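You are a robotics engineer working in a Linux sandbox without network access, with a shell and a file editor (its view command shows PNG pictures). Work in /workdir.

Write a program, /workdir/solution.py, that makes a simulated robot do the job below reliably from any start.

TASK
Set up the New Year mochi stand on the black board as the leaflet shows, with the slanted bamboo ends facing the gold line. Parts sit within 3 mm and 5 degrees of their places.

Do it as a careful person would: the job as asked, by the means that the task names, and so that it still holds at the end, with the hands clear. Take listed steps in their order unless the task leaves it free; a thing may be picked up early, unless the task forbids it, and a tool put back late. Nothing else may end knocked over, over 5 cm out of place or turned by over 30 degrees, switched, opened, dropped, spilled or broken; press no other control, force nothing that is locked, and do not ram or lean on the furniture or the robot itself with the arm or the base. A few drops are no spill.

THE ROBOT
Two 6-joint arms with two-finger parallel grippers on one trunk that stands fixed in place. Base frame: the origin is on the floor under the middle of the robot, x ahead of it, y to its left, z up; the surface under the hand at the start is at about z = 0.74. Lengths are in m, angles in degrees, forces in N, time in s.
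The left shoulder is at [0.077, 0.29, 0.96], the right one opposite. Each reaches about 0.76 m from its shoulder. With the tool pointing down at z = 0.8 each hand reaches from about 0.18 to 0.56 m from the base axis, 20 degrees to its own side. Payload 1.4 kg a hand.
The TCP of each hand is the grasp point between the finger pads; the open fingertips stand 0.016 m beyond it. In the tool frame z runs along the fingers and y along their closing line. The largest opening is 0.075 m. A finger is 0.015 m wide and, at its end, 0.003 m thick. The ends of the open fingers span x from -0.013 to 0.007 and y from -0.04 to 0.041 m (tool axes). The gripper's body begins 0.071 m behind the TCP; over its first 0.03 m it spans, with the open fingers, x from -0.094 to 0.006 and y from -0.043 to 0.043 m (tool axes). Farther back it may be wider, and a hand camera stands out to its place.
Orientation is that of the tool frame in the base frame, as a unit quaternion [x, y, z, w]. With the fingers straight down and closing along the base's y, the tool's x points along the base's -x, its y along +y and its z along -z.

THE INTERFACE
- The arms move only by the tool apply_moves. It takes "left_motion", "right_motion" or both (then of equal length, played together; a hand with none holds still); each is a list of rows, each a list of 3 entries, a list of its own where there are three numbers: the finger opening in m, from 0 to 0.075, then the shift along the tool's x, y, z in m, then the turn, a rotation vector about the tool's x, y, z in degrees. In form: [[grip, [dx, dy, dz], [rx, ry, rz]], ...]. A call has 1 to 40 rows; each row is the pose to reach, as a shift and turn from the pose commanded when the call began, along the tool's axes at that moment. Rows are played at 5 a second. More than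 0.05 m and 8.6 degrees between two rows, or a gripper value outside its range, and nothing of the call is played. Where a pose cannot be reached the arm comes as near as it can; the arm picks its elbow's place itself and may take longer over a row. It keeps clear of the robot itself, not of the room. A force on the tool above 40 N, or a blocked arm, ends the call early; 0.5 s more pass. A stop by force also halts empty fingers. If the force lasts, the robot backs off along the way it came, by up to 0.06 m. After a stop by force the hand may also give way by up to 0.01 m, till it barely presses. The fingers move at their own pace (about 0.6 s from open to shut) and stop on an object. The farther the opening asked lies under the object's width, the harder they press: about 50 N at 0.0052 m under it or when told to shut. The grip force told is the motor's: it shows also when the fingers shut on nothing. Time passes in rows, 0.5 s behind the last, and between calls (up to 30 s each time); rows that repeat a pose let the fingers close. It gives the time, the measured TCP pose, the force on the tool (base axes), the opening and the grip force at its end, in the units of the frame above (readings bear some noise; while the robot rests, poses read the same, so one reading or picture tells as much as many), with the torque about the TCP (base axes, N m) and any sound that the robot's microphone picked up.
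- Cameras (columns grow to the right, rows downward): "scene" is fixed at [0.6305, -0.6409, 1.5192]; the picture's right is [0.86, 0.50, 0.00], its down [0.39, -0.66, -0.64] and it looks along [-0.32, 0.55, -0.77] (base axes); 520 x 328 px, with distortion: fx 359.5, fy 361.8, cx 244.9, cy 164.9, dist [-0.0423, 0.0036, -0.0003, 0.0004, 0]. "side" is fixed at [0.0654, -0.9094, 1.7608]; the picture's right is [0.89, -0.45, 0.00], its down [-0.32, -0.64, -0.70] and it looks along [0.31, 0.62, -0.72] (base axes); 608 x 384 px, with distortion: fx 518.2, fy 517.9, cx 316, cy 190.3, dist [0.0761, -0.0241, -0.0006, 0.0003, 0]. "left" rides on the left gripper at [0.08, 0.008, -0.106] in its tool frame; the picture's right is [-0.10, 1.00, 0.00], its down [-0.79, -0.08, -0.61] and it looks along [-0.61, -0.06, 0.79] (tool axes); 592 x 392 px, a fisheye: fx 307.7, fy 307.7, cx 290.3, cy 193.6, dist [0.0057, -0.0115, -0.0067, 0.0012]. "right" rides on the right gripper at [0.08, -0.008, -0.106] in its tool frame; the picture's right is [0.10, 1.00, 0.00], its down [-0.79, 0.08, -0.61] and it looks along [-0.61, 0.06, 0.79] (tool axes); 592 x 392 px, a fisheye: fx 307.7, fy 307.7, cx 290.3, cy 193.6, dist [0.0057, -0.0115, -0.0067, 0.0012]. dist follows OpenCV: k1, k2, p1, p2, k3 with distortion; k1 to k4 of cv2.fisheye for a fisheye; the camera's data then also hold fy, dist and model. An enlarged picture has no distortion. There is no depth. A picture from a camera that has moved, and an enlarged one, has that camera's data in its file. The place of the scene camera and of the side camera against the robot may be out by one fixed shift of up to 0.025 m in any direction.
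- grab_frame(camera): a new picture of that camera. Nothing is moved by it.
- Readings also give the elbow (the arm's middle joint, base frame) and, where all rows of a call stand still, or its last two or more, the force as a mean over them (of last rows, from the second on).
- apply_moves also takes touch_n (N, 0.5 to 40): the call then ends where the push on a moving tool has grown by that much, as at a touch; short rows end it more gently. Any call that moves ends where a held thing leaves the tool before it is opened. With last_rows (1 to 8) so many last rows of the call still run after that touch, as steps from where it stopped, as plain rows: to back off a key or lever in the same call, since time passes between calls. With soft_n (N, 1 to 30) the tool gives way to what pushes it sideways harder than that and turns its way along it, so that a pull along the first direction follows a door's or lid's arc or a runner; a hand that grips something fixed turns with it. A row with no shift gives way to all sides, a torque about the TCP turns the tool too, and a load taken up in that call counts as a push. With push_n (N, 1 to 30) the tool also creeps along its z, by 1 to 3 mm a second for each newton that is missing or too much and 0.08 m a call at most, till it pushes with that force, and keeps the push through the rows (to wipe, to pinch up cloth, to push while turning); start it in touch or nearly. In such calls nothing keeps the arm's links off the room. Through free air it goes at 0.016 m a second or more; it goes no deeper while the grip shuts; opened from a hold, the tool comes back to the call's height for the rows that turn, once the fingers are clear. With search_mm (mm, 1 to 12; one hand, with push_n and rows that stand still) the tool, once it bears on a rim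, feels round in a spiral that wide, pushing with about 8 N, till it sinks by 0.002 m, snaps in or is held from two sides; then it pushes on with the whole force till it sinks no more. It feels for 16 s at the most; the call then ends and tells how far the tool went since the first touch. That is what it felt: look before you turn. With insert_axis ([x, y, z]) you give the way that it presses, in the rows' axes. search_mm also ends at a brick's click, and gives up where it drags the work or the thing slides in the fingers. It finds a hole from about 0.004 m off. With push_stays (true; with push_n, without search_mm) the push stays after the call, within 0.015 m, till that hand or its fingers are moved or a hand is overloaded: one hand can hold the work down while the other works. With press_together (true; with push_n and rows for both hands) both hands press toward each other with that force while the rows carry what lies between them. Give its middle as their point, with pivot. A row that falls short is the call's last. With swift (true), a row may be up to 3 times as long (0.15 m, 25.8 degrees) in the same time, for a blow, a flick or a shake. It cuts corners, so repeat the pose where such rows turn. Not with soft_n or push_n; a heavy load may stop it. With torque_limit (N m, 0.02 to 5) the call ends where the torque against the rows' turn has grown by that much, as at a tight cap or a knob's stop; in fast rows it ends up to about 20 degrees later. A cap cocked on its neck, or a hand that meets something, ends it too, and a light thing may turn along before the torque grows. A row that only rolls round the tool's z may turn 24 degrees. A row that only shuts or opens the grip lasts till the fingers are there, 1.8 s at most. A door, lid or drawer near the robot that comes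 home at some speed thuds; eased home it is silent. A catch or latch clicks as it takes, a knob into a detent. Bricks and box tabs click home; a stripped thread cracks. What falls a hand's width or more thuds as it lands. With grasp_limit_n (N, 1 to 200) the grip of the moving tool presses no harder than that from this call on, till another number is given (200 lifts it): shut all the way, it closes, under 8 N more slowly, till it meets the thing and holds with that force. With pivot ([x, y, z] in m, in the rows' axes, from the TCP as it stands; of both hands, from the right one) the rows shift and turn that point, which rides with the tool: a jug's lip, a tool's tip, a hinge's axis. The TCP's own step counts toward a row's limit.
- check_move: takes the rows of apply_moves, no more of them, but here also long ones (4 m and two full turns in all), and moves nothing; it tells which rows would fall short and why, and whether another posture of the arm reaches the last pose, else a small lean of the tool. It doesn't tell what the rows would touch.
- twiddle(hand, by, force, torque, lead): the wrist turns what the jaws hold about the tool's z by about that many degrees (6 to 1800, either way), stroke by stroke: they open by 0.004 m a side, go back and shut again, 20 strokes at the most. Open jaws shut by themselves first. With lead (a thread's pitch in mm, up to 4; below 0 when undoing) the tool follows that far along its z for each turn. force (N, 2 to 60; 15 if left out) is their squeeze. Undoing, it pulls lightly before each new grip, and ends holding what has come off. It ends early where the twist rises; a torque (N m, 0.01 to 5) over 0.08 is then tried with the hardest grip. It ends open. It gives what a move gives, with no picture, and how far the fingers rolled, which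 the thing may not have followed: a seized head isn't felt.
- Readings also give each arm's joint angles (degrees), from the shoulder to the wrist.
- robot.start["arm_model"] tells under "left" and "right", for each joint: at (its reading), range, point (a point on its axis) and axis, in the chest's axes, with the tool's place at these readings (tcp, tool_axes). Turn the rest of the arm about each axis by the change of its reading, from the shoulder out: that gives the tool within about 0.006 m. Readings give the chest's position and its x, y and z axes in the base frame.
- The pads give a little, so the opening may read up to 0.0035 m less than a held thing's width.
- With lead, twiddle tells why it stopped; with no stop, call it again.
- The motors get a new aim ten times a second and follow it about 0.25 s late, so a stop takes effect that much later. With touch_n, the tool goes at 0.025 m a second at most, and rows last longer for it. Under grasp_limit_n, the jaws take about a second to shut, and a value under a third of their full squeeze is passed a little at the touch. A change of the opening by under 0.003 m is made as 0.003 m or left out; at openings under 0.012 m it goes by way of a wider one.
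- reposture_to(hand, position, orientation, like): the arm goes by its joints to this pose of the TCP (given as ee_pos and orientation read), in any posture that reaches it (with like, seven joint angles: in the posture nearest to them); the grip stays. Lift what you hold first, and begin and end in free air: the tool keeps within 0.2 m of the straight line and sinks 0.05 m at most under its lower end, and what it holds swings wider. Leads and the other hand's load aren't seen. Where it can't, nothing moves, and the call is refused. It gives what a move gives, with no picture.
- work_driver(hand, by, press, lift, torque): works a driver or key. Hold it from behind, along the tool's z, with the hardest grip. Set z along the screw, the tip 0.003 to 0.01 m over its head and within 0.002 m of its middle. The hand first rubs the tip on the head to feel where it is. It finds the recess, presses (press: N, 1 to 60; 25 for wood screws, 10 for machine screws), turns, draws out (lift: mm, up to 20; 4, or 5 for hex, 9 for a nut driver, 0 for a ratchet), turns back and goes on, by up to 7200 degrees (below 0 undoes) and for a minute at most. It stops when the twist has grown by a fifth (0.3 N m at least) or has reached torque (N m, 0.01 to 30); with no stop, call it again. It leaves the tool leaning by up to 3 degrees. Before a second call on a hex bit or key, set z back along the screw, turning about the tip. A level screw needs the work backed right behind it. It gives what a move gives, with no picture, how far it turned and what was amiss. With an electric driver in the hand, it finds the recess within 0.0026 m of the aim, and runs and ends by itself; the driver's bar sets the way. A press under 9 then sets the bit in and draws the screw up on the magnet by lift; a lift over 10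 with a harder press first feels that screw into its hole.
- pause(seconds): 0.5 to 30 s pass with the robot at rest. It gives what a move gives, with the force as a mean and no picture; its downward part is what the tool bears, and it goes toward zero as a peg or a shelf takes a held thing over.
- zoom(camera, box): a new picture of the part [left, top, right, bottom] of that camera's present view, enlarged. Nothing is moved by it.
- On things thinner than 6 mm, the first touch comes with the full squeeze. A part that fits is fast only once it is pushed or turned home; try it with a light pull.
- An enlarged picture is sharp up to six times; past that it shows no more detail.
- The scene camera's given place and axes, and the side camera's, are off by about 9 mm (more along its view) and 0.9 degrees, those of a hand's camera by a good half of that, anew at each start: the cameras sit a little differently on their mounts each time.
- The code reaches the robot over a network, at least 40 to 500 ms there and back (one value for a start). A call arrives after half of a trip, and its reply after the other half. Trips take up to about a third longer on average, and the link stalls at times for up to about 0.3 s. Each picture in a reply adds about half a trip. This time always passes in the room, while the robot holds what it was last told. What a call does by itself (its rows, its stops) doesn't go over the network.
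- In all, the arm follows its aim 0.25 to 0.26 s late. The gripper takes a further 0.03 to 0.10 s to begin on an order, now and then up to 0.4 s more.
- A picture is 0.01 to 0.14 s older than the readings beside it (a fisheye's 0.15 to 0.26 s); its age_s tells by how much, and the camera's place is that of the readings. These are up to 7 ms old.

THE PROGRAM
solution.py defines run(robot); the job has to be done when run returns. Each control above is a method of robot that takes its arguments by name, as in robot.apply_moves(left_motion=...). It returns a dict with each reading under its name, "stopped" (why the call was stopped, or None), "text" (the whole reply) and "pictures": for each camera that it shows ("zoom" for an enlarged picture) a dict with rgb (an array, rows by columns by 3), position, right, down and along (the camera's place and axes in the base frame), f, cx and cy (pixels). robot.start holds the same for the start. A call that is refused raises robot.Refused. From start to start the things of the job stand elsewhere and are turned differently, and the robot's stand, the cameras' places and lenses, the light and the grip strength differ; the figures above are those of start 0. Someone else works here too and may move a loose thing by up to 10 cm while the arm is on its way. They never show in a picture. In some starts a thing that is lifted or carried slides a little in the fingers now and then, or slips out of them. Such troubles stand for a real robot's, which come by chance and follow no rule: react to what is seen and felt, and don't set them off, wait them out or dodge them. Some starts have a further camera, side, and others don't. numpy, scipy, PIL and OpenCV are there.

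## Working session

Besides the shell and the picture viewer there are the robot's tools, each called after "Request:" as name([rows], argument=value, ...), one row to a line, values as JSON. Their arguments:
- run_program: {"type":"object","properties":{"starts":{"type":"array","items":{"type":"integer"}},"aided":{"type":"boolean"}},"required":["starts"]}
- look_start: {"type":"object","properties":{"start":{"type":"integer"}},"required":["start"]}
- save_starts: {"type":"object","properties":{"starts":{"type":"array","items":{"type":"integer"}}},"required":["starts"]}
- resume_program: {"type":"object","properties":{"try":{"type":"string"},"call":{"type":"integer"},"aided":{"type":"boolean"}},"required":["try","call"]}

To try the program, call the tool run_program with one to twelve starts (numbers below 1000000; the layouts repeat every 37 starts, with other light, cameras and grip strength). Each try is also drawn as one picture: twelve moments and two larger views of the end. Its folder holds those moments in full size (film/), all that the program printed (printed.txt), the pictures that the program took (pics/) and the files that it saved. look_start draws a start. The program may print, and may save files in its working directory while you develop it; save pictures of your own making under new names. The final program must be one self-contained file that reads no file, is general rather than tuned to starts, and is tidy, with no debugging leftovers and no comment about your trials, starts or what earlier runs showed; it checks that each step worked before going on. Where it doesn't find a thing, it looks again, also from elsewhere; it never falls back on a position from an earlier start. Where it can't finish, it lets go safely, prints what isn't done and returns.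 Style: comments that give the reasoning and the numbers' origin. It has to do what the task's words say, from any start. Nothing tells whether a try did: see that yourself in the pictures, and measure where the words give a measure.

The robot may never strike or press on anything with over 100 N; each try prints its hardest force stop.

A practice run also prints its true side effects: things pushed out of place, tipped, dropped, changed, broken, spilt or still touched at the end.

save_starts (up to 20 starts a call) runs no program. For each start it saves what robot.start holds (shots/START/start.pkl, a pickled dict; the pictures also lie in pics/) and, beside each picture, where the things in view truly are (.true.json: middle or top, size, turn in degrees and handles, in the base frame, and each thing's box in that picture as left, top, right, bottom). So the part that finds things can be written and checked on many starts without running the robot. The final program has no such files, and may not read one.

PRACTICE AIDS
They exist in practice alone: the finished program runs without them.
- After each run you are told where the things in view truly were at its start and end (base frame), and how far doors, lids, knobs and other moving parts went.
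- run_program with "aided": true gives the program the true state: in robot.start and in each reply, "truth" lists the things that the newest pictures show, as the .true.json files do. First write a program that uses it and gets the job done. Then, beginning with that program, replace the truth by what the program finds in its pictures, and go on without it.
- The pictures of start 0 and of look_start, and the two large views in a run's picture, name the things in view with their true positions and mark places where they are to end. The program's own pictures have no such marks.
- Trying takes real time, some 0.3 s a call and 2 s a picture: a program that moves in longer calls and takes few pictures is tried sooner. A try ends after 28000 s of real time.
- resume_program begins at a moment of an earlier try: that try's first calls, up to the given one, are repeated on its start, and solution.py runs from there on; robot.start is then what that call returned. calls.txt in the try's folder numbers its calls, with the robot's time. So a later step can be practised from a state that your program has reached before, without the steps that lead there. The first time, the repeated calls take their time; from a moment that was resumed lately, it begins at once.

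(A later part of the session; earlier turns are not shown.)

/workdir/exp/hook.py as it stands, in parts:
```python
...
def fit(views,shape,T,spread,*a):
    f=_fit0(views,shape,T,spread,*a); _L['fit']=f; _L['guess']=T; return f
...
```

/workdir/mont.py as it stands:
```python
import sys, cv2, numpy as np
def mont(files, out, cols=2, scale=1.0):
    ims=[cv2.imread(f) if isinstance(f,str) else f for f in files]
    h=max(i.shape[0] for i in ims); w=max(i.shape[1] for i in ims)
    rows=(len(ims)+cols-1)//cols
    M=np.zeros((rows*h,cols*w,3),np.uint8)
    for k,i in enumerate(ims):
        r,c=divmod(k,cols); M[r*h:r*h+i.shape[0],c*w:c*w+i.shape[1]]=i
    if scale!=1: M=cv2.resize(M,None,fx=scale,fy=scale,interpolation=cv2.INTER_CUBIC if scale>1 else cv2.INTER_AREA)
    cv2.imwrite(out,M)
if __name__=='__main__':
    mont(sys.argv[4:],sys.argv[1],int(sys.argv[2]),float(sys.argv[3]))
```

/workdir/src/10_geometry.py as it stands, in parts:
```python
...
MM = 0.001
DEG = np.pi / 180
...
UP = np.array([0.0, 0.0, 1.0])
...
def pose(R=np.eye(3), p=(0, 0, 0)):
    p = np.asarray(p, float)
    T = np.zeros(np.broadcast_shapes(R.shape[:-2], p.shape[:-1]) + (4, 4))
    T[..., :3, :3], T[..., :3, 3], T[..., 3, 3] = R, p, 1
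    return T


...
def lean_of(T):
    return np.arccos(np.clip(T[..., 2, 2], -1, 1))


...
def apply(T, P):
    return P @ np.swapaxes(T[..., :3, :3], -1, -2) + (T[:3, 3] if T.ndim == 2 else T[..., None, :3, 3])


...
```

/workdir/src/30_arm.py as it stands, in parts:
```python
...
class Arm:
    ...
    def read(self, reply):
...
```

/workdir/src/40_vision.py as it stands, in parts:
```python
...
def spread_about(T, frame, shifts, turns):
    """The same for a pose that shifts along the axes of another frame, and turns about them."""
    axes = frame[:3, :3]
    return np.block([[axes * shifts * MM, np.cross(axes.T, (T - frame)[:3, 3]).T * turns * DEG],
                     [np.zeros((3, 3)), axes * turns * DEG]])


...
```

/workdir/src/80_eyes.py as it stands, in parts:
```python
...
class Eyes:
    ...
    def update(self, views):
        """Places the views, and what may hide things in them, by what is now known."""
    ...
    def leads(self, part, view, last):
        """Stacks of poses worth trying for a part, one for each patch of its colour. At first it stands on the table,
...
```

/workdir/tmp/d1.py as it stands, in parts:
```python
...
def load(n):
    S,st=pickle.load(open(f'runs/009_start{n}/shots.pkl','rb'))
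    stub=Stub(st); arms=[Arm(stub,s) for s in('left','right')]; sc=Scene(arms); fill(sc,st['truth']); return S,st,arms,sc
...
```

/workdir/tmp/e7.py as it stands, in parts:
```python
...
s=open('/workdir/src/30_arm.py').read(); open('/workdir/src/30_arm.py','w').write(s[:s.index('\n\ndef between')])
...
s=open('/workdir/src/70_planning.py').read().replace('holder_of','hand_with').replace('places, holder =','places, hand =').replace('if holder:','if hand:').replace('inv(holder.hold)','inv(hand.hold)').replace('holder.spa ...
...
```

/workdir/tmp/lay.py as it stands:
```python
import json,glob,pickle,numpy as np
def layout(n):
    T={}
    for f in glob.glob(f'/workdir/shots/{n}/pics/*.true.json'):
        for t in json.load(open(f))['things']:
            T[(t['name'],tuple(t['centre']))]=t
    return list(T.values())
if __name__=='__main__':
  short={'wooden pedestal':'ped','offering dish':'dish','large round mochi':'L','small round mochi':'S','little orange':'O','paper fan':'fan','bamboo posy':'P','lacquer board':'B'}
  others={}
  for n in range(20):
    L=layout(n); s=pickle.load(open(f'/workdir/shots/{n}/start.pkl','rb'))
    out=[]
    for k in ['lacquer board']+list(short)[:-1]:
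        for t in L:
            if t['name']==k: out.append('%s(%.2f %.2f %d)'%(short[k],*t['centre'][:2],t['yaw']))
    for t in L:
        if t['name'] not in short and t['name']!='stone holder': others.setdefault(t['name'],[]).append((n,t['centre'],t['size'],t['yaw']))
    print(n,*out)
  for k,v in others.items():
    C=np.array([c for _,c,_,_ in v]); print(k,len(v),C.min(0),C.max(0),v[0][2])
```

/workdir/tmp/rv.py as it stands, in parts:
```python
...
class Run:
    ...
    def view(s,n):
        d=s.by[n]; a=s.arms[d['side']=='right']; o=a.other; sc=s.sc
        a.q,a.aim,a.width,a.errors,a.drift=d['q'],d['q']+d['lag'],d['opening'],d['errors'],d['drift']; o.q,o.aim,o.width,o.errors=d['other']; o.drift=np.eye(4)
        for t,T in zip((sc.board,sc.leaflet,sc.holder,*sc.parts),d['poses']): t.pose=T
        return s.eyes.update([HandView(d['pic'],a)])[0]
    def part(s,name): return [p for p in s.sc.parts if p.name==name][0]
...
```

```bash
cd /workdir && cat > tmp/z1.py <<'E'
import re,sys,glob
for name in sys.argv[2:]:
  for d in sorted(sum((glob.glob('runs/%s_start*'%r) for r in sys.argv[1].split(',')),[])):
    L=open(d+'/log.txt').read().split('\n')
    for i,l in enumerate(L):
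        if l.startswith('PLAN '+name) and 'held' not in l:
            out=[l.split('cost')[1].split('>')[0].strip()]
            for m in L[i+1:i+14]:
                if m.startswith('PLAN'): break
                if 'measure' in m and 'est-truth' in m: out.append('e('+' '.join(m.split('est-truth')[1].split()[:3])+')')
                if m.startswith('  approach') or m.startswith('  nudge'): out.append(m.split()[0][0]+'['+m.split('[')[1].split('|')[0].strip()+']')
                g=re.match(r'  grip @\d+ t\d+ 0.0 -> (\S+)',m)
                if g: out.append('w'+g[1]); break
            print(d[5:].replace('_start',':'),name[:5],' '.join(out))
E
python3 tmp/z1.py 021,022 "small mochi" "large mochi" | cut -c1-210
```

```text
021:0 small 0.9 19/62 e(0.9 0.0 z-0.3) a[-0.1 1.3 0.3] e(0.6 0.0 z-0.3) w36.4
021:2 small 0.9 30/48 e(0.1 1.7 z-2.0) a[-4.1 2.5 0.7] e(0.8 1.5 z-1.2) n[-4.6 2.2 -0.3] n[-4.6 2.2 -0.3] n[-4.6 2.1 -0.2] w40.5
021:4 small 0.8 19/50 e(-0.9 3.1 z1.4) a[0.3 -2.1 -0.6] e(0.1 2.2 z1.5) w37.0
021:4 small 0.5 21/59 e(0.2 -0.8 z1.5) a[1.2 -0.4 -0.5] e(-0.2 -1.5 z1.3) w36.2
021:5 small 0.9 30/64 e(0.1 -0.1 z-0.1) a[-1.3 -0.7 -0.5] e(-0.5 -0.3 z-0.0) w38.0
022:18 small 1.0 29/66 e(0.3 -0.5 z0.4) a[2.2 -0.5 1.1] e(0.1 -0.8 z-0.1) n[-0.7 -0.8 0.4] w38.2
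022:2 small 1.0 30/48 e(-1.6 1.1 z-2.1) a[-2.7 2.5 0.7] e(-1.1 1.4 z-1.0) n[-3.2 1.9 -0.7] n[-2.9 1.8 -0.3] n[-2.7 1.6 -0.3] w42.1
022:2 small 1.2 29/35 e(-0.4 1.9 z-0.8) a[-3.2 0.5 -0.4] e(-0.6 1.6 z-0.6) n[-2.9 0.6 -0.8] n[-2.6 0.7 -0.9] n[-2.8 1.0 -1.0] w37.4
022:3 small 1.1 30/48 e(0.1 -2.7 z1.1) a[-0.6 0.5 0.7] e(-0.2 -1.1 z1.5) w38.2
022:4 small 1.0 19/50 e(-0.0 1.9 z1.2) a[1.5 -1.4 0.9] e(-0.0 1.3 z1.0) w37.8
022:5 small 1.0 29/64 e(0.3 0.3 z-0.5) a[1.1 0.3 0.7] e(-0.2 0.2 z-0.7) w38.0
022:6 small 1.1 30/42 e(1.3 -0.6 z1.5) a[-0.6 2.2 -0.3] e(1.0 -0.6 z1.0) n[-0.5 1.1 -0.5] w39.1
022:7 small 1.0 19/32 e(0.9 -0.3 z0.4) a[-2.2 -1.0 0.4] e(1.2 -1.0 z0.5) n[-1.8 -1.0 0.2] w39.0
022:7 small 0.4 20/54 e(0.4 -0.5 z1.2) a[-1.3 -0.2 -0.1] e(0.9 0.1 z0.9) n[-0.2 -0.4 -0.9] w39.3
022:8 small 1.0 19/54 e(0.4 -0.2 z0.0) a[-2.5 2.1 -0.4] e(-0.1 -0.9 z0.1) n[-1.5 3.0 -0.6] n[-1.5 2.8 -0.7] n[-1.4 2.8 -0.7] w40.5
022:8 small 1.1 6/41
022:8 small 1.2 21/41 e(1.0 -0.8 z0.1) a[-1.6 0.2 -0.0] e(0.6 -1.0 z0.3) w36.7
022:9 small 1.0 20/51 e(1.1 -0.3 z0.1) a[2.9 -0.1 2.9] e(1.2 0.0 z0.1) n[3.3 -0.6 0.9] n[3.0 -0.1 0.7] n[-0.4 -0.1 -0.2] w37.4
021:0 large 1.2 19/37 e(0.5 0.6 z-0.2) a[-0.8 -0.8 -0.4] e(0.8 -0.2 z0.1) w51.4
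021:18 large 1.3 29/52 e(0.9 -1.1 z0.1) a[1.8 -2.6 0.8] e(1.4 -0.9 z0.4) n[-0.5 0.6 -0.7] w47.2
021:18 large 1.3 30/49 e(1.3 -1.3 z0.1) a[-0.4 -1.0 -0.1] e(1.9 -1.9 z0.1) w52.2
021:18 large 1.3 30/47 e(0.2 0.6 z0.5) a[3.2 15.4 7.4]
021:18 large 1.2 29/47 e(0.9 -1.2 z0.7) a[1.3 9.3 8.0]
021:18 large 1.2 29/54 e(0.7 -0.0 z0.7) a[3.3 4.3 -1.4] e(0.6 0.1 z0.8) n[4.7 3.4 -1.3] n[4.0 0.6 -0.9] n[3.5 -0.4 -0.9] w51.6
021:2 large 1.2 29/39 e(0.1 0.9 z0.1) a[-0.1 -0.3 -0.2] e(-0.3 0.9 z0.1) w50.7
021:2 large 1.3 29/49 e(-0.4 0.7 z0.1) a[-0.8 2.2 -0.9] e(-0.7 0.9 z-0.3) n[1.7 1.3 0.1] w50.1
021:2 large 1.3 31/59 e(0.3 0.6 z0.6) a[-2.4 1.1 0.6] e(0.9 0.5 z0.5) n[-0.8 0.2 -1.0] w49.0
021:3 large 1.3 19/38 e(-0.8 0.4 z0.4) a[-0.7 0.1 0.2] e(-1.2 -0.1 z0.6) w50.0
021:4 large 1.4 10/35 e(-3.1 1.5 z0.9) a[-1.2 0.5 -0.1] e(-2.8 0.7 z1.7) w58.0
021:4 large 1.1 19/59 e(-0.8 0.4 z1.3) a[0.2 0.2 -0.3] e(0.2 0.6 z0.7) w49.6
021:4 large 1.2 19/60 e(-0.8 0.6 z1.3) a[0.2 0.8 0.2] e(0.3 0.7 z0.6) w50.2
021:5 large 1.2 29/53 e(0.1 0.9 z-0.3) a[-1.7 -0.7 0.2] e(0.3 1.0 z-0.5) w52.5
022:18 large 1.4 29/52
022:18 large 1.5 31/62 e(-0.1 -0.9 z-0.0) a[0.5 1.2 -0.2] e(-0.1 -0.3 z0.2) w49.8
022:2 large 1.3 30/39 e(-0.1 0.7 z-0.1) a[-0.4 0.1 0.7] e(-0.2 0.8 z-0.1) w50.7
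022:3 large 1.4 19/35 e(-0.6 -0.1 z0.9) a[-1.9 -0.5 -0.5] e(-1.1 -0.1 z1.1) w49.7
022:4 large 1.5 10/33 e(-0.0 -0.5 z0.0) a[-0.8 0.7 -0.1] e(0.8 -1.7 z0.2) w50.0
022:4 large 1.1 19/48 e(-0.0 -0.4 z0.9) a[0.0 -0.1 1.8] e(0.3 -0.8 z1.3) n[0.4 0.1 -1.1] w51.2
022:5 large 1.3 29/53 e(0.5 0.6 z-0.4) a[-0.8 0.0 0.6] e(0.3 0.6 z-0.5) w51.2
022:6 large 1.4 40/48 e(2.4 1.0 z0.6) a[0.5 2.0 0.3] e(2.5 1.2 z-0.0) w51.3
022:6 large 1.1 30/54 e(-0.5 0.9 z0.4) a[-0.8 1.6 -1.5] e(-0.3 0.6 z0.3) w49.1
022:6 large 1.2 31/57 e(-0.7 0.7 z0.1) a[0.0 -0.5 -0.4] e(0.3 0.7 z0.1) w49.8
022:7 large 1.3 20/54 e(0.2 -0.2 z1.8) a[-3.7 2.3 -1.0] e(-0.1 -0.2 z1.8) n[-2.5 1.6 -1.1] n[-2.3 1.5 -1.3] n[-2.4 1.9 -1.5] w51.7
022:7 large 1.1 19/53 e(-0.1 0.5 z1.0) a[0.9 -1.0 0.5] e(0.3 0.5 z0.7) w50.2
022:8 large 1.4 30/60 e(0.4 0.1 z0.9) a[1.1 -1.4 -0.1] e(0.0 -0.5 z0.7) w49.6
022:9 large 1.4 29/59 e(0.5 0.7 z-0.1) a[-1.2 -0.1 0.3] e(-0.3 0.9 z-0.3) w51.5
```

```bash
cd /workdir && cat tmp/ed.py tmp/snap.py tmp/rv.py dev.py; sed -n '/PLAN orange/,$p' runs/022_start5/log.txt | head -40 | cut -c1-170
```

```text
def sub(f,a,b):
    f=f if f.startswith('/') else '/workdir/'+f if f.startswith(('exp','tmp')) else '/workdir/src/'+f
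    s=open(f).read(); assert s.count(a)==1,(f,a,s.count(a)); open(f,'w').write(s.replace(a,b))
from p1 import *
def snap(run,n=None):
    S=pickle.load(open(f'/workdir/runs/{run}/snaps.pkl','rb')); S=S[-1] if n is None else [s for s in S if s['n']==n][0]
    st=pickle.load(open(f'/workdir/runs/{run}/views.pkl','rb'))[1]
    job=Job(Stub(st)); sc=job.scene
    for a,d in zip(job.arms,S['arms']):
        a.__dict__.update(d); a.load=None if d['load'] is None else sc.parts[d['load']]
    for t,d in zip((sc.board,sc.leaflet,sc.holder,*sc.parts),S['things']): t.__dict__.update(d)
    return job
import sys; sys.path.insert(0,'/workdir/tmp'); sys.path.insert(0,'/workdir')
from dev import *
_SC={}
class Run:
    def __init__(s,name):
        s.V,st=pickle.load(open(f'/workdir/runs/{name}/views.pkl','rb')); s.stub=Stub(st)
        s.arms=[Arm(s.stub,x) for x in('left','right')]; s.sc=Scene(s.arms); s.eyes=Eyes(s.stub,s.sc); s.by={v['n']:v for v in s.V}
    def view(s,n):
        d=s.by[n]; a=s.arms[d['side']=='right']; o=a.other; sc=s.sc
        a.q,a.aim,a.width,a.errors,a.drift=d['q'],d['q']+d['lag'],d['opening'],d['errors'],d['drift']; o.q,o.aim,o.width,o.errors=d['other']; o.drift=np.eye(4)
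        for t,T in zip((sc.board,sc.leaflet,sc.holder,*sc.parts),d['poses']): t.pose=T
        return s.eyes.update([HandView(d['pic'],a)])[0]
    def part(s,name): return [p for p in s.sc.parts if p.name==name][0]
    def img(s,n,names=(),scale=1):
        v=s.view(n); im=draw(v,[(t.shape,t.pose) for t in s.sc.things() if t.name in names],scale,1); cv2.putText(im,str(n),(5,20),0,.6,(0,255,0),2); return im
TN={'pedestal':('wooden pedestal',0),'dish':('offering dish',0),'large mochi':('large round mochi',0),'small mochi':('small round mochi',0),'orange':('little orange',90),'fan':('paper fan',90),'posy':('bamboo posy',90)}
def truth(R,n,part):
    """true pose (upright) of the part in the scene frame of view n"""
    B=[t for v in R.V for t in v['truth'] or [] if t['name']=='lacquer board'][0]; B=standing(B['centre'][0]-.006,B['centre'][1],.762)
    G=R.sc.board.pose@inv(B); c=[t for t in R.by[n]['truth'] if t['name']==TN[part.name][0]]
    if not c: return None
    t=min(c,key=lambda t:np.linalg.norm(apply(G,np.array(t['centre']))-part.pose[:3,3]))
    return G@standing(*t['centre'][:2],t['centre'][2]-t['size'][2]/2 if t.get('tilt',0) else t['foot_top_z'][0],(t['yaw']+TN[part.name][1])*DEG)
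import pickle,glob,sys,time,json,os
import numpy as np
np.set_printoptions(precision=3,suppress=True,linewidth=200)
from mont import mont
for _f in sorted(glob.glob('/workdir/src/*.py')): exec(compile(open(_f).read(),_f,'exec'))
class Stub:
    Refused=ZeroDivisionError
    def __init__(s,start): s.start=start
def load_start(n): return pickle.load(open(f'/workdir/shots/{n}/start.pkl','rb'))
def draw(view,items,scale=2,rad=1.0):
    im=cv2.resize(np.ascontiguousarray(view.rgb[...,::-1]),None,fx=scale,fy=scale,interpolation=cv2.INTER_CUBIC)
    for shape,T in items:
        s=Sighting(view,shape,T,np.zeros((6,6)))
        if s.count<12: continue
        f,c=s.nearest()
        for uv,ok in zip(s.uv,(c>.3)&(np.abs(f)<1)):
            cv2.circle(im,tuple(np.round(((uv+.5)*scale-.5)*16).astype(int)),int(16*rad),(255,255,0) if ok else (255,0,255),-1,cv2.LINE_AA,4)
    return im
def crop(im,view,shape,T,scale=2,pad=25):
    uv=view.project(apply(T,shape.corners))*scale; a=np.maximum(uv.min(0)-pad,0).astype(int); b=(uv.max(0)+pad).astype(int)
    return im[a[1]:b[1],a[0]:b[0]]
def fitsize(im,n):
    k=n/max(im.shape[:2]); return cv2.resize(im,None,fx=k,fy=k,interpolation=cv2.INTER_AREA if k<1 else cv2.INTER_CUBIC)
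PLAN orange @134 t247 right cost 1.6 19/21  > 19/15 goal [0.0, -0.0, 94.0] 
  measure orange @137 t252 q1.00 n142 [-0.8 -0.5 0.1 | -0.1 0.1 0.4] est-truth -1.6 -0.8 z-0.1 yaw 0.8 lean 0.1/0
  approach @138 t258 [-0.4 0.2 -1.0 | 0.2 -0.2 -0.0]
  measure orange @140 t258 q0.87 n138 [0.1 0.3 -0.3 | -0.2 0.0 -0.0] est-truth -1.4 -0.5 z-0.4 yaw 0.7 lean 0.2/0
  grip @141 t260 34.0 -> 33.7 mm 0.1 N
  grip @142 t262 0.0 -> 28.7 mm 4.6 N
  await @143 t263 28.7 mm 4.7 N
   !! stopped 145 stopped in row 7 (right hand): the held thing left the tool; the commanded pose is now the measured one
  await @146 t270 0.0 mm 42.7 N
  feels False 0.0 mm 42.7 N
TROUBLE @146 t270 the orange has slipped out of the fingers
  feels False 0.0 mm 42.7 N
  find orange 1 q0.92 n107 (0.542 -0.261 83) est-truth -1.8 -1.0 z15.5 yaw -10.5 lean 91.4/0
TROUBLE @149 t276 no grip takes the orange toward its place
TROUBLE @149 t276 no grip takes the orange toward its place
TROUBLE @149 t276 no grip takes the orange toward its place
TROUBLE @149 t276 no grip takes the orange toward its place
TROUBLE @149 t276 no grip takes the orange toward its place
TROUBLE @149 t276 no grip takes the orange toward its place
TROUBLE @149 t276 no grip takes the orange toward its place
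TROUBLE @149 t276 no grip takes the orange toward its place
TROUBLE @149 t276 no grip takes the orange toward its place
TROUBLE @149 t276 no grip takes the orange toward its place
TROUBLE @149 t276 no grip takes the orange toward its place
TROUBLE @149 t276 no grip takes the orange toward its place
TROUBLE @149 t276 no grip takes the orange toward its place
TROUBLE @149 t276 no grip takes the orange toward its place
TROUBLE @149 t276 no grip takes the orange toward its place
TROUBLE @149 t276 no grip takes the orange toward its place
TROUBLE @149 t276 no grip takes the orange toward its place
TROUBLE @149 t276 no grip takes the orange toward its place
TROUBLE @149 t276 no grip takes the orange toward its place
TROUBLE @149 t276 no grip takes the orange toward its place
END @150 t310 cpu 56
```

```bash
cd /workdir && cat src/40_vision.py
```

```text
# ---------------------------------------------------------------- pictures, and fitting a shape's edges to them

# How the logarithm of (red, green, blue) changes from outside an edge to inside it. Ratios of
# colours don't change with the light, the exposure or the camera's colour cast.
LIGHT, DARK, RED, GREEN, WARM, COOL, PALE, ANY = range(8)
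CONTRAST = np.array([[0.4, 0.4, 0.2], [-0.4, -0.4, -0.2], [1.2, -1.2, 0], [-1.5, 1.5, 0],
                     [1, 0, -1], [-1, 0, 1], [-0.4, 0, 1.1], [0, 0, 0]])
GAMMA = 1.7  # with this, blurred edges lie where they should


class View:
    """A picture with its lens, the camera's pose, and the things that may stand in the way."""

    def __init__(self, picture, camera, screens=()):
        self.rgb = np.asarray(picture["rgb"])
        self.camera, self.screens = camera, list(screens)
        self.f = np.array([picture["f"], picture.get("fy", picture["f"])])
        self.centre = np.array([picture["cx"], picture["cy"]])
        self.dist = np.r_[picture.get("dist", []), np.zeros(5)][:5]
        self.fisheye = picture.get("model") == "fisheye"
        self.blurred = {0: (self.rgb.astype(np.float32) / 255) ** GAMMA}

    @property
    def eye(self):
        return self.camera[:3, 3]

    def distortion(self, r):
        k = self.dist
        return np.polyval([k[3], k[2], k[1], k[0], 1] if self.fisheye else [k[4], k[1], k[0], 1], np.minimum(r * r, 2))

    def project(self, P):
        C = (P - self.eye) @ self.camera[:3, :3]
        side = np.hypot(C[..., 0], C[..., 1]) + 1e-12
        r = np.arctan2(side, C[..., 2]) if self.fisheye else side / np.maximum(C[..., 2], 1e-4)
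        return C[..., :2] * (r * self.distortion(r) / side)[..., None] * self.f + self.centre

    def rays(self, uv):
        xy = (uv - self.centre) / self.f
        r = seen = np.linalg.norm(xy, axis=-1, keepdims=True)
        for _ in range(6):
            r = seen / self.distortion(r)
        angle = r if self.fisheye else np.arctan(r)
        return np.concatenate([unit(xy) * np.sin(angle), np.cos(angle)], -1) @ self.camera[:3, :3].T

    def on_level(self, uv, z):
        rays = self.rays(uv)
        return self.eye + rays * (z - self.eye[2]) / np.minimum(rays[..., 2:], -1e-3)

    def shows(self, P, ignore=None):
        """Which points lie in the picture (a fisheye's is a disc of 57 degrees) with nothing known before them."""
        uv, size = self.project(P), self.rgb.shape[1::-1]
        shown = np.all((uv > 3) & (uv < np.array(size) - 4), -1)
        shown &= unit(P - self.eye) @ self.camera[:3, 2] > np.cos(57 * DEG)
        for owner, T, solids, grow in self.screens:
            if owner is not ignore and shown.any():
                back = inv(T)
                for solid in solids:
                    shown[shown] = ~solid.hides(apply(back, self.eye), apply(back, P[shown]), grow)
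        return shown

    def colours(self, uv, blur=0):
        """Linear colours at an array (rows, columns, 2) of pixels, from the picture blurred by 0, 1, 2, 4... pixels."""
        level = 0 if blur < 0.7 else 2 ** int(round(np.log2(max(blur, 1))))
        if level not in self.blurred:
            self.blurred[level] = cv2.GaussianBlur(self.blurred[0], None, level)
        return cv2.remap(self.blurred[level], uv.astype(np.float32), None, cv2.INTER_LINEAR,
                         borderMode=cv2.BORDER_REPLICATE)


def logs(colours):
    return np.log(colours + 0.012) / GAMMA  # the floor keeps the grain of black areas down


def edge_points(a, b, outward, kind, step):
    """Points one step apart along the lines from a to b; each row: place, direction, outward direction, kind."""
    lengths = np.linalg.norm(b - a, axis=1)
    ends = np.cumsum(lengths)
    along = np.arange(step / 2, lengths.sum(), step)
    i = np.searchsorted(ends, along)
    direction = unit(b - a)[i]
    return np.c_[b[i] - direction * (ends[i] - along)[:, None], direction, outward[i], np.full(len(i), kind)]


def figure(corners, kind, step=2, hollow=False):
    """The border of a flat convex figure, given in mm; the kind tells how its inside (or, if hollow, its outside) looks."""
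    a = np.asarray(corners, float) * MM
    b = np.roll(a, -1, 0)
    away, along = a - a.mean(0), unit(b - a)
    outward = unit(away - along * (away * along).sum(1)[:, None])
    return edge_points(a, b, -outward if hollow else outward, kind, step * MM)


def rectangle(x, y, z):
    return [(x[0], y[0], z), (x[1], y[0], z), (x[1], y[1], z), (x[0], y[1], z)]


def ellipse(centre, u, v, sides=48):
    angles = np.arange(sides)[:, None] * 2 * np.pi / sides
    return centre + np.cos(angles) * u + np.sin(angles) * v


class Shape:
    """What a thing looks like: painted or sharp edges, bodies whose outlines show, and the solids it is made of."""

    def __init__(self, solids, marks=(), outlines=(), step=2):
        self.solids, self.outlines, self.step = solids, outlines, step * MM
        self.marks = np.vstack([np.zeros((0, 10)), *marks])
        self.corners = np.vstack([solid.points for solid in solids])

    def edges(self, view, T):
        """The edge points that the view should show if the shape stands at T, and what share that is of all."""
        eye = apply(inv(T), view.eye)
        E = np.vstack([self.marks[:0]] + [edge_points(*body.outline(eye), kind, self.step) for body, kind in self.outlines])
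        E = E[(E[:, 2] > self.corners[:, 2].min() + 0.1 * MM) | (E[:, 8] > -0.2)]  # a foot is lost in its shadow
        if np.linalg.norm(eye) / view.f[0] > 0.3 * MM:
            E = E[(E[:, 9] != PALE) | (E[:, 8] > -0.05)]  # and so is a white underside, unless much enlarged
        E = np.vstack([self.marks, E])
        for solid in self.solids:
            E = E[~solid.hides(eye, E[:, :3], -0.15 * MM)]
        E = np.c_[apply(T, E[:, :3]), E[:, 3:6] @ T[:3, :3].T, E[:, 6:9] @ T[:3, :3].T, E[:, 9]]
        shown = view.shows(E[:, :3], self)
        return E[shown], shown.sum() / max(len(E), 1)


class Sighting:
    """The picture's profiles across a shape's expected edges, and how the edges would shift with its pose."""
    TAPS = np.arange(-16, 17)

    def __init__(self, view, shape, T, reach, seat=np.eye(4)):
        E, self.share = shape.edges(view, T @ seat)
        P, self.kind = E[:, :3], E[:, 9].astype(int)
        self.uv = view.project(P)
        shift = np.stack([view.project(P + d) - self.uv for d in np.eye(3) * 1e-5], -1) * 1e5
        along = unit(np.einsum("nij,nj->ni", shift, E[:, 3:6]))
        across = along[:, ::-1] * [-1, 1]
        self.across = across * np.sign(np.einsum("ni,nij,nj->n", across, shift, E[:, 6:9]) + 1e-9)[:, None]
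        gain = np.einsum("ni,nij->nj", self.across, shift)
        self.count = len(E)
        if self.count < 12:
            return
        # Offsets count in pixels, or in the shapes' own accuracy of 0.35 mm where a pixel is finer than that.
        grain = max(1, 0.35 * MM * np.linalg.norm(gain, axis=1).mean())
        self.J = np.c_[gain, np.cross(P - T[:3, 3], gain)] / grain
        self.step = max(0.5, 2.5 * np.sqrt(np.mean(np.sum((self.J @ reach) ** 2, 1))) / 14)
        pitch = self.step * grain
        taps = self.uv[:, None] + self.TAPS[:, None] * pitch * self.across[:, None]
        self.profile = sum(view.colours(taps + k * pitch * 2 * along[:, None], 0.7 * pitch) for k in (-1, 0, 1)) / 3
        change = self.slope(logs(self.profile))
        wanted = np.einsum("ntc,nc->nt", change, CONTRAST[self.kind])
        other = np.linalg.norm(change, axis=2) * np.where(self.kind >= PALE, 0.6, 0.12)[:, None]
        self.strength = np.maximum(wanted, other)  # an edge of another kind counts too, but far less

    @staticmethod
    def slope(values):
        return values[:, :-4] + values[:, 1:-3] / 2 - values[:, 3:-1] / 2 - values[:, 4:]

    def vote(self, nudges):
        """How well each nudge of the pose lays the edges on changes of the right kind."""
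        merit = self.strength / (self.strength + 0.25)
        taps = np.clip(np.rint(self.J @ nudges.T / self.step).astype(int) + 14, 0, 28)
        return np.take_along_axis(merit, taps, 1).mean(0)

    def nearest(self):
        """For each point: the offset of the best edge near it, in pixels, and how clear that edge is (0 to 1)."""
        s, rows = self.strength, np.arange(self.count)
        peak = np.zeros(s.shape, bool)
        peak[:, 2:-2] = (s[:, 2:-2] >= s[:, 1:-3]) & (s[:, 2:-2] > s[:, 3:-1])
        rank = peak * np.sqrt(s) * np.exp(-(self.TAPS[2:-2] / 8.0) ** 2)
        j = np.clip(rank.argmax(1), 2, 26)
        clear = np.clip(s[rows, j] * peak[rows, j] / 0.15 - 0.2, 0, 1)
        # The logarithm draws an edge toward its dark side, so its exact place comes from the linear colours.
        change = self.slope(self.profile)
        linear = np.einsum("ntc,nc->nt", change, change[rows, j])
        for _ in range(2):
            j = np.clip(j + np.argmax([linear[rows, j + k] for k in (-1, 0, 1)], 0) - 1, 1, 27)
        a, b, c = (linear[rows, j + k] for k in (-1, 0, 1))
        return (j - 14 + np.clip((a - c) / np.minimum(2 * (a - 2 * b + c), -1e-12), -1, 1)) * self.step, clear


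Fit = collections.namedtuple("Fit", "pose information quality count share")
TRIALS = np.random.default_rng(0).normal(size=(1500, 6)) * np.linspace(0, 1.3, 1500)[:, None] ** 0.3


def fit(views, shape, T, spread, riders=()):
    """The shape's pose, from a guess that is off by about the spread. Riders are further shapes, with their poses on it.
    Votes over random nudges find the right edges; robust least squares then lays the shape on them.
    The quality is the share of the expected edge points that have a clear edge within a pixel."""
    guess, prior, reach = T, inv(spread @ spread.T), spread.copy()
    fine_rounds = 0
    while fine_rounds < 3:
        sightings = [Sighting(view, member, T, reach, seat) for view in views for member, seat in [(shape, np.eye(4)), *riders]]
        sightings = [s for s in sightings if s.count >= 12]
        if not sightings:
            return Fit(T, np.zeros((6, 6)), 0.0, 0, 0.0)
        if max(s.step for s in sightings) > 0.5:
            nudges = TRIALS @ reach.T
            strayed = (offset(T, guess) + nudges) @ inv(spread).T
            votes = np.average([s.vote(nudges) for s in sightings], 0, [s.count for s in sightings])
            votes -= 0.002 * np.sum(strayed ** 2, 1)
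            T = nudged(T, nudges[np.argsort(votes)[-5:]].mean(0))
        else:
            J, d = np.vstack([s.J for s in sightings]), np.zeros(6)
            found, clear = np.hstack([s.nearest() for s in sightings])
            for scale in (3, 2, 1.4, 1, 1)[2 * (fine_rounds > 0):]:
                weight = clear / (1 + ((found - J @ d) / scale) ** 2) ** 2
                information = J.T @ (J * weight[:, None])
                trust = max(1, len(J) / 60) * prior  # neighbouring points err together, so only some 60 count
                d = np.linalg.solve(information + trust, J.T @ (weight * found) - trust @ offset(T, guess))
            T, fine_rounds = nudged(T, d), fine_rounds + 1
        reach *= 0.5
    return Fit(T, information, np.mean(clear * (np.abs(found - J @ d) < 1)), len(J), max(s.share for s in sightings))


def spread(across, up, lean, yaw):
    """Uncertainty of a pose, from mm and degrees: each column is a nudge by which it is likely to be off."""
    return np.diag([across * MM, across * MM, up * MM, lean * DEG, lean * DEG, yaw * DEG])


def spread_about(T, frame, shifts, turns):
    """The same for a pose that shifts along the axes of another frame, and turns about them."""
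    axes = frame[:3, :3]
    return np.block([[axes * shifts * MM, np.cross(axes.T, (T - frame)[:3, 3]).T * turns * DEG],
                     [np.zeros((3, 3)), axes * turns * DEG]])


def climb(views, shape, T, spread, riders=()):
    """Fits again from each result for as long as that helps, which carries a poor guess farther."""
    best = fit(views, shape, T, spread, riders)
    for _ in range(3):
        found = best if best.quality > 0.85 else fit(views, shape, best.pose, spread, riders)
        if found.quality < best.quality + 0.02:
            break
        best = found
    return best


# A patch of colour that gives a thing away: weights that make its colour, as against the table's,
# exceed 1; its height over the thing's foot in mm; and the least and most area it shows, in mm squared.
Patch = collections.namedtuple("Patch", "colour height areas")
IS_RED, IS_WHITE, IS_ORANGE = CONTRAST[RED] / 0.55, CONTRAST[PALE] / 0.55, CONTRAST[WARM] / 0.33
IS_GREEN, IS_DARK = np.array([-1, 2, -1]) / 0.45, CONTRAST[DARK] / 0.25


def patches(view, patch, level):
    """The middles of such patches in the view, if they lie on that level. Dark ones are not sought on known things."""
    table = np.mgrid[0.3:0.62:0.02, -0.5:0.5:0.02, TABLE_Z:1].reshape(3, -1).T
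    table = table[view.shows(table)]
    if not len(table):
        return table
    colour = logs(view.blurred[0]) - np.median(logs(view.colours(view.project(table)[None], 2))[0], 0)
    mask = (colour @ patch.colour > 1).astype(np.uint8)
    if patch.colour is IS_DARK:
        v, u = np.nonzero(mask)
        mask[v, u] = view.shows(view.on_level(np.c_[u, v], TABLE_Z - 0.01))
        mask = cv2.morphologyEx(mask, cv2.MORPH_OPEN, np.ones((3, 3)))
    size = 9 if patch.colour is IS_DARK or patch.height > 100 else 3  # joins a pedestal's faces, a fan's ribs
    _, _, stats, middles = cv2.connectedComponentsWithStats(cv2.morphologyEx(mask, cv2.MORPH_CLOSE, np.ones((size, size))))
    P = view.on_level(middles, level)
    areas = stats[:, cv2.CC_STAT_AREA] * (np.linalg.norm(P - view.eye, axis=1) / view.f[0] / MM) ** 2
    return P[(areas > patch.areas[0]) & (areas < patch.areas[1])]
```

```bash
cd /workdir && export PYTHONPATH=$PYTHONPATH:/workdir/tmp && cat > tmp/o3.py <<'E'
from rv import *
R=Run('022_start5'); v=R.view(149); p=R.part('orange'); last=apply(p.pose,p.middle) if p.pose is not None else None
print([ (t['name'],t['centre'],t.get('tilt'),t['yaw']) for t in R.by[149]['truth'] if 'orange' in t['name']])
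print(sorted(R.by)[-5:], last)
p0=R.by[140]['poses'][7]; print(p0[:3,3])
S=pickle.load(open('/workdir/runs/022_start5/snaps.pkl','rb')); s=[s for s in S if s['n']==146][0]; T=s['things'][7]['pose']; last=apply(T,p.middle); print(last)
p.pose=None; p.lost=True
v=R.eyes.update([v])[0]
for g in R.eyes.leads(p,v,last):
    lean,pivot=7,pose(p=apply(g[0],p.patch.height*MM*UP))
    fits=[fit([v],p.shape,T,spread_about(T,pivot,(6,6,1.5),(lean,lean,12))) for T in g]
    f=max(fits,key=sureness); f=fit([v],p.shape,f.pose,spread_about(f.pose,pivot,(4,4,1),(3.5,3.5,8)))
    if f.quality>.4: print(g[0][:3,3],'lean0 %.0f'%(lean_of(g[0])/DEG),len(g),'-> q%.2f n%d s%.2f'%(f.quality,f.count,f.share),apply(f.pose,p.middle),'%.0f'%(lean_of(f.pose)/DEG))
cv2.imwrite('tmp/a.png',cv2.resize(v.rgb[...,::-1],None,fx=1.6,fy=1.6))
E
python3 tmp/o3.py
```

```text
[('little orange', [0.562, -0.267, 0.752], 0, 3.0)]
[136, 137, 139, 140, 149] None
[ 0.452 -0.278  0.74 ]
[ 0.466 -0.23   0.841]
[ 0.558 -0.263  0.74 ] lean0 0 12 -> q0.90 n143 s1.00 [ 0.557 -0.263  0.753] 2
[ 0.481 -0.23   0.74 ] lean0 0 12 -> q0.45 n89 s0.53 [ 0.486 -0.208  0.754] 3
[ 0.532 -0.193  0.762] lean0 0 12 -> q0.63 n145 s0.99 [ 0.531 -0.187  0.775] 6
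[ 0.587 -0.111  0.815] lean0 0 12 -> q0.49 n112 s0.80 [ 0.58  -0.113  0.827] 11
[ 0.546 -0.263  0.748] lean0 60 144 -> q0.86 n96 s1.00 [ 0.556 -0.263  0.755] 65
[ 0.52  -0.194  0.77 ] lean0 60 144 -> q0.79 n94 s1.00 [ 0.537 -0.2    0.777] 67
[ 0.574 -0.114  0.823] lean0 60 144 -> q0.72 n57 s0.60 [ 0.572 -0.122  0.828] 52
[ 0.543 -0.263  0.756] lean0 90 144 -> q0.92 n107 s1.00 [ 0.555 -0.263  0.755] 91
[ 0.462 -0.112  0.778] lean0 90 144 -> q0.71 n50 s0.39 [ 0.485 -0.101  0.779] 97
[ 0.517 -0.195  0.778] lean0 90 144 -> q0.82 n98 s1.00 [ 0.53  -0.187  0.777] 96
[ 0.57  -0.115  0.83 ] lean0 90 144 -> q0.70 n57 s0.41 [ 0.568 -0.126  0.828] 96
[ 0.543 -0.263  0.76 ] lean0 113 108 -> q0.83 n120 s1.00 [ 0.555 -0.263  0.755] 113
[ 0.463 -0.112  0.782] lean0 113 108 -> q0.57 n103 s0.81 [ 0.468 -0.114  0.777] 118
[ 0.518 -0.195  0.782] lean0 113 108 -> q0.83 n105 s1.00 [ 0.529 -0.192  0.777] 117
[ 0.571 -0.115  0.835] lean0 113 108 -> q0.76 n65 s0.52 [ 0.566 -0.127  0.829] 112
```

View /workdir/tmp/a.png

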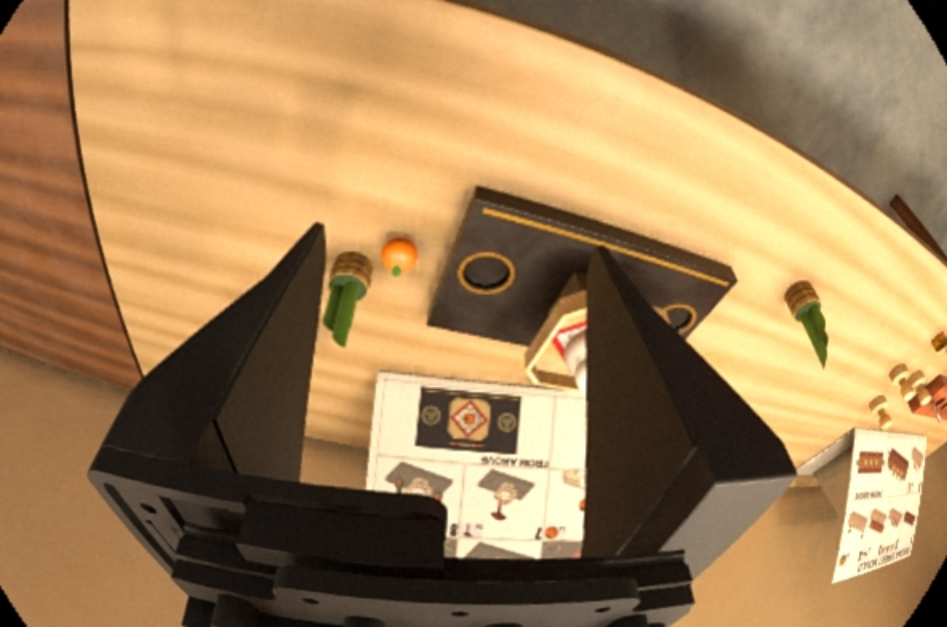

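```bash
cd /workdir && cat tmp/sim.py tmp/p1.py; ls -t tmp/*.py | head -12; cat tmp/r1.py
```

```text
# the whole job with perfect arms and eyes: tests plans and ways
from q4 import *
def dry(n,jit=0,seed=0,verbose=False):
    job=Job(Stub(load_start(n))); sc=job.scene; fill(sc,layout(n)); out=[]; rng=np.random.default_rng(seed)
    if sc.leaflet.pose is None: sc.leaflet.pose=standing(sc.board.pose[0,3]+.25,sc.board.pose[1,3]+(.07 if n in(16,18) else -.03),.74)
    if jit:
        for p in rng.choice(sc.parts,jit,replace=False):
            if p is sc.fan: continue
            for _ in range(50):
                a=rng.uniform(0,7); T=shifted(p.pose,rng.uniform(.03,.1)*np.array([np.cos(a),np.sin(a),0]))@standing(0,0,0,rng.uniform(-.5,.5))
                if distances(apply(T,p.points),0,sc.bodies([p]))[1:].min()>.015 and .3<T[0,3]<.69: p.pose=T; break
    lim={('fore','fore'):150,('fore','wrist'):135,('fore','roll'):125,('wrist','wrist'):118,('roll','wrist'):112,('fing','fore'):58,('fore','palm'):65,('fing','upper'):135,('palm','upper'):135,('cam','upper'):110,('fing','wrist'):52,('palm','wrist'):45,('cam','fore'):50,('cam','wrist'):30}
    tt=[0]
    def mk(a):
        a.errors=np.zeros(30)
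        def follow(path,rest=0):
            if a.room(np.asarray(path)).min() < -3 * DEG: raise Trouble('reach')
            o=a.other; tt[0]+=.2*(len(path)+rest)+.5
            if not near(o.tool(),lookout(o,*PARK),30,30):
                for q in np.asarray(path)[::-3]:
                    P=pairs(*((q,o.q,a.grip,o.grip) if a is job.arms[0] else (o.q,q,o.grip,a.grip)))
                    bad=[(k,round(P[k]/MM)) for k in lim if P[k]<lim[k]*MM]
                    if bad: out.append('GUARD%s'%bad); break
            a.q=a.aim=np.array(path[-1]); a.width=a.grip if a.load is None else a.width
        def set_grip(o,rows=2,**k): a.grip=o; a.width=o if o else job.w
        a.await_fingers=lambda:None; a.follow=follow; a.set_grip=set_grip; a.astray=False; a.q=a.aim=a.joints_for(lookout(a,*PARK))
    for a in job.arms: mk(a)
    job.survey=lambda:None
    job.eyes.whole=job.eyes.see_board=lambda *a:None; job.eyes.measure=lambda p,*a:p.pose
    r0=job.recover
    def recover(t): out.append('TROUBLE %s'%t); r0(t)
    job.recover=recover
    def look(arms,part,*a,**k):
        sc.things(); return part.pose
    job.look=look
    g0=job.grasp
    def grasp(part,move): job.w=move.width-1*MM; g0(part,move)
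    job.grasp=grasp; job.seated=lambda *a:True
    p0=sc.plan
    def plan(p,*a,**k):
        m=p0(p,*a,**k); out.append('%s%s%s %.1f'%(p.name[:3],'H' if m.taker else '*' if m.goal[2,3]<.7405 else '',m.arm.side[0],m.cost)); return m
    sc.plan=plan
    w0=sc.way
    def way(a,g):
        r=w0(a,g)
        if r is not None and r[1]<TRAVEL_SPEED: out.append('tight')
        return r
    sc.way=way
    wa=job.watch
    def watch(a,p): wa(a,p); out.append('face %.2f'%abs(unit(apply(p.pose,p.middle)-(a.tool()@a.seat())[:3,3])@p.pose[:3,0]))
    job.watch=watch
    t0=time.time()
    try: out+=job.work()
    except Trouble as e: out.append('TROUBLE %s'%e)
    print(n,seed,'%.0fs/%.0fs'%(time.time()-t0,tt[0]),' | '.join(out),'OK' if all(p.done for p in sc.parts) else 'NOT DONE',flush=True)
    return job
if __name__=='__main__':
    for a in sys.argv[1:]: dry(*map(int,a.split(':')))
import sys; sys.path.insert(0,'tmp')
from dev import *
from lay import layout
NAME={'wooden pedestal':('pedestal',0),'offering dish':('dish',0),'large round mochi':('large mochi',0),'small round mochi':('small mochi',0),'little orange':('orange',90),'paper fan':('fan',90),'bamboo posy':('posy',90)}
def fill(sc,L):
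    for t in L:
        c=t['centre']
        if t['name'] in NAME:
            n,d=NAME[t['name']]; p=[p for p in sc.parts if p.name==n and p.pose is None][0]; p.pose=standing(*c[:2],t['foot_top_z'][0],(t['yaw']+d)*DEG)
        if t['name']=='lacquer board': sc.board.pose=standing(c[0]-.006,c[1],.762)
        if t['name']=='stone holder': sc.holder.pose=standing(*c[:2],.74,(t['yaw']+90)*DEG)
        if t['name']=='mochi stand leaflet': sc.leaflet.pose=standing(*c[:2],.74,(t['yaw']+90)*DEG)
def scene(n):
    stub=Stub(load_start(n)); arms=[Arm(stub,s) for s in('left','right')]; sc=Scene(arms); fill(sc,layout(n)); return sc
def desc(arm,T):
    q=arm.joints_for(T); z=T[:3,2]; return '%d°/%d'%(np.arccos(-z[2])/DEG,arm.room(q)/DEG)
if __name__=='__main__':
  for n in map(int,sys.argv[1:]):
    sc=scene(n); out=[]; t0=time.time()
    if sc.leaflet.pose is None: sc.leaflet.pose=standing(sc.board.pose[0,3]+.215,sc.board.pose[1,3]+(.07 if n in(16,18) else 0),.74)
    for p in sc.parts:
        for k in range(3):
            try: m=sc.plan(p)
            except Trouble as e: out.append(p.name+' FAIL'); p.pose=sc.free_places(p)[0]; break
            direct=m.goal[2,3]>.7405 and m.taker is None
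            out.append('%s%s %s %.1f %s>%s'%(p.name[:3],'' if direct else '*',m.arm.side[0],m.cost,desc(m.arm,p.pose@m.grip),desc(m.arm,m.goal@m.grip)))
            p.pose=m.goal
            if m.taker:
                p.pose=sc.free_places(p)[0]; out[-1]+=' (%s %.2f %.2f %.2f %d; %s>%s)'%(m.taker.arm.side[0],*m.goal[:3,3],yaw_of(m.goal)/DEG,desc(m.taker.arm,m.goal@m.taker.grip),desc(m.taker.arm,p.pose@m.taker.grip))
            if direct or m.taker: break
    print(n,'%.0fs'%(time.time()-t0),' | '.join(out),flush=True)
tmp/o3.py
tmp/z1.py
tmp/r1.py
tmp/sim.py
tmp/rv.py
tmp/e1.py
tmp/w1.py
tmp/n8b.py
tmp/n8.py
tmp/n7.py
tmp/n6.py
tmp/n5.py
from snap import *
job=snap('022_start5',149); sc=job.scene; p=sc.parts[4]
print(p.pose, [ (o.name,o.pose[:3,3]) for o in sc.parts[5:]], sc.board.pose[:3,3])
tools=p.pose@p.grips
for a in sc.arms:
    c0=sc.effort(a,p,p.pose,p.grips,p.widths,None); c1=sc.effort(a,p,p.pose,p.grips,p.widths,sc.bodies([p]))
    print(a.side,len(c0),np.isfinite(c0).sum(),np.isfinite(c1).sum())
    for g in np.argsort(c0)[:np.isfinite(c0).sum()][:25]:
        T=shifted(tools[g],3*MM*UP); j=a.joints_for(T)
        d=arm_distances(a,j[None],opening_for(p.widths[g]),sc.bodies([p]))[0]
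        print(' g',g,'tilt %.0f lean %.0f cost %.1f'%(lean_of(-p.grips[g])/DEG,lean_of(-tools[g])/DEG,c0[g]),c1[g].round(1),'closing z %.2f'%tools[g][2,1],(d/MM).round().astype(int))
print([t.name for t in sc.things([p])])
```

```bash
cd /workdir && grep -H "slipped out" runs/0{1[5-9],2[0-9]}_start*/log.txt | cut -c1-140; ls runs | sed 's/_start/:/' | tr '\n' ' '
```

```text
runs/021_start18/log.txt:TROUBLE @76 t141 the large mochi has slipped out of the fingers
runs/021_start2/log.txt:TROUBLE @84 t159 the large mochi has slipped out of the fingers
runs/021_start2/log.txt:TROUBLE @584 t975 the posy has slipped out of the fingers
runs/022_start2/log.txt:TROUBLE @111 t209 the small mochi has slipped out of the fingers
runs/022_start5/log.txt:TROUBLE @146 t270 the orange has slipped out of the fingers
runs/022_start8/log.txt:TROUBLE @120 t232 the small mochi has slipped out of the fingers
001:0 003:15 004:0 005:0 006:0 006:2 006:3 007:0 007:2 007:9 008:0 008:2 008:9 009:1 009:11 009:13 009:14 009:16 009:19 009:3 009:4 009:5 009:6 009:7 009:8 010:0 010:19 010:9 011:19 012:0 012:16 012:19 012:9 013:0 013:10 013:14 013:15 013:16 013:18 013:3 013:4 013:46 013:56 013:7 013:8 014:16 015:16 016:0 016:16 016:18 017:1 017:16 017:18 018:1 019:1 020:1 020:16 020:18 020:5 021:0 021:18 021:2 021:3 021:4 021:5 022:18 022:2 022:3 022:4 022:5 022:6 022:7 022:8 022:9 
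```

```bash
cd /workdir && for r in 021_start18:76 021_start2:84 021_start2:584; do d=${r%:*}; n=${r#*:}; echo == $r; grep -B8 -A5 "TROUBLE @$n " runs/$d/log.txt | cut -c1-150; done; grep -H "left the tool" runs/0{1[5-9],2[0-9]}_start*/log.txt | cut -c1-100
```

```text
== 021_start18:76
  measure large mochi @67 t123 q0.93 n137 [0.3 -1.4 1.8 | -0.2 -0.1 0.0] est-truth 0.9 -1.1 z0.1 yaw 0.0 lean 0.2/0
  approach @68 t128 [1.8 -2.6 0.8 | 0.0 -0.3 -0.0]
  measure large mochi @70 t128 q0.98 n117 [0.5 0.1 0.3 | -0.6 0.0 -0.0] est-truth 1.4 -0.9 z0.4 yaw 0.0 lean 0.8/0
  nudge [-0.5 0.6 -0.7 | -0.1 -0.1 -0.1]
  grip @72 t131 61.0 -> 62.2 mm 0.8 N
  grip @73 t133 0.0 -> 47.2 mm 9.3 N
   !! stopped 74 stopped in row 7 (right hand): the held thing left the tool; the commanded pose is now the measured one
  feels False 0.0 mm 0.1 N
TROUBLE @76 t141 the large mochi has slipped out of the fingers
  feels False 0.0 mm 0.1 N
  find large mochi 1 none
  find large mochi 8 q0.95 n80 (0.399 -0.183 1) est-truth 0.4 -0.9 z-1.7 yaw 0.0 lean 0.0/0
PLAN large mochi @97 t182 right cost 1.3 30/49  > 29/41 goal [0.0, -0.0, 51.0] 
  measure large mochi @100 t187 q0.92 n137 [1.0 -0.5 1.8 | -0.2 0.0 -0.0] est-truth 1.3 -1.3 z0.1 yaw 0.0 lean 0.2/0
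== 021_start2:84
PLAN large mochi @72 t128 right cost 1.2 29/39  > 29/55 goal [1.0, -0.0, 51.0] 
  measure large mochi @76 t142 q0.93 n138 [-0.7 2.6 1.3 | 0.4 -0.4 -0.0] est-truth 0.1 0.9 z0.1 yaw 0.0 lean 0.6/0
  approach @77 t146 [-0.1 -0.3 -0.2 | 0.0 0.1 -0.1]
  measure large mochi @79 t146 q0.99 n124 [-0.5 -0.1 0.0 | -0.2 0.2 0.0] est-truth -0.3 0.9 z0.1 yaw 0.0 lean 0.3/0
  grip @80 t149 61.0 -> 61.0 mm 0.1 N
  grip @81 t150 0.0 -> 50.7 mm 2.4 N
   !! stopped 83 stopped in row 8 (right hand): the held thing left the tool; the commanded pose is now the measured one
  feels False 0.0 mm 3.5 N
TROUBLE @84 t159 the large mochi has slipped out of the fingers
  feels False 0.0 mm 3.5 N
  find large mochi 1 none
  find large mochi 8 q1.00 n80 (0.397 -0.121 1) est-truth 0.9 0.3 z-1.8 yaw 0.0 lean 0.0/0
PLAN large mochi @105 t199 right cost 1.3 29/49  > 29/55 goal [1.0, -0.0, 51.0] 
  measure large mochi @108 t204 q0.94 n138 [-1.3 0.4 1.9 | 0.0 -0.2 -0.0] est-truth -0.4 0.7 z0.1 yaw 0.0 lean 0.2/0
== 021_start2:584
  approach @574 t953 [5.4 -4.6 1.8 | -0.0 -0.6 -1.1]
  measure posy @576 t953 q0.80 n341 [1.6 -0.1 0.3 | 0.5 -0.1 0.1] est-truth -2.9 -0.0 z2.3 yaw 0.4 lean 0.4/0
  nudge [0.1 -0.9 -2.0 | 0.5 -0.0 -0.9]
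  nudge [-0.3 1.1 -2.2 | 1.2 -0.1 -0.4]
  nudge [1.8 -9.5 -1.2 | 2.5 -0.1 -2.3]
  grip @580 t961 0.0 -> 34.2 mm 26.7 N
   !! stopped 583 stopped in row 3 (left hand): the held thing left the tool; the commanded pose is now the measured one
  feels False 0.0 mm 38.9 N
TROUBLE @584 t975 the posy has slipped out of the fingers
  feels False 0.0 mm 38.9 N
  find posy 1 none
  find posy 8 none
  find posy 16 none
TROUBLE @622 t1061 not found: posy
runs/021_start18/log.txt:   !! stopped 74 stopped in row 7 (right hand): the held thing left the too
runs/021_start2/log.txt:   !! stopped 83 stopped in row 8 (right hand): the held thing left the tool
runs/021_start2/log.txt:   !! stopped 583 stopped in row 3 (left hand): the held thing left the tool
runs/022_start2/log.txt:   !! stopped 108 stopped in row 7 (right hand): the held thing left the too
runs/022_start5/log.txt:   !! stopped 145 stopped in row 7 (right hand): the held thing left the too
runs/022_start8/log.txt:   !! stopped 117 stopped in row 6 (right hand): the held thing left the too
```

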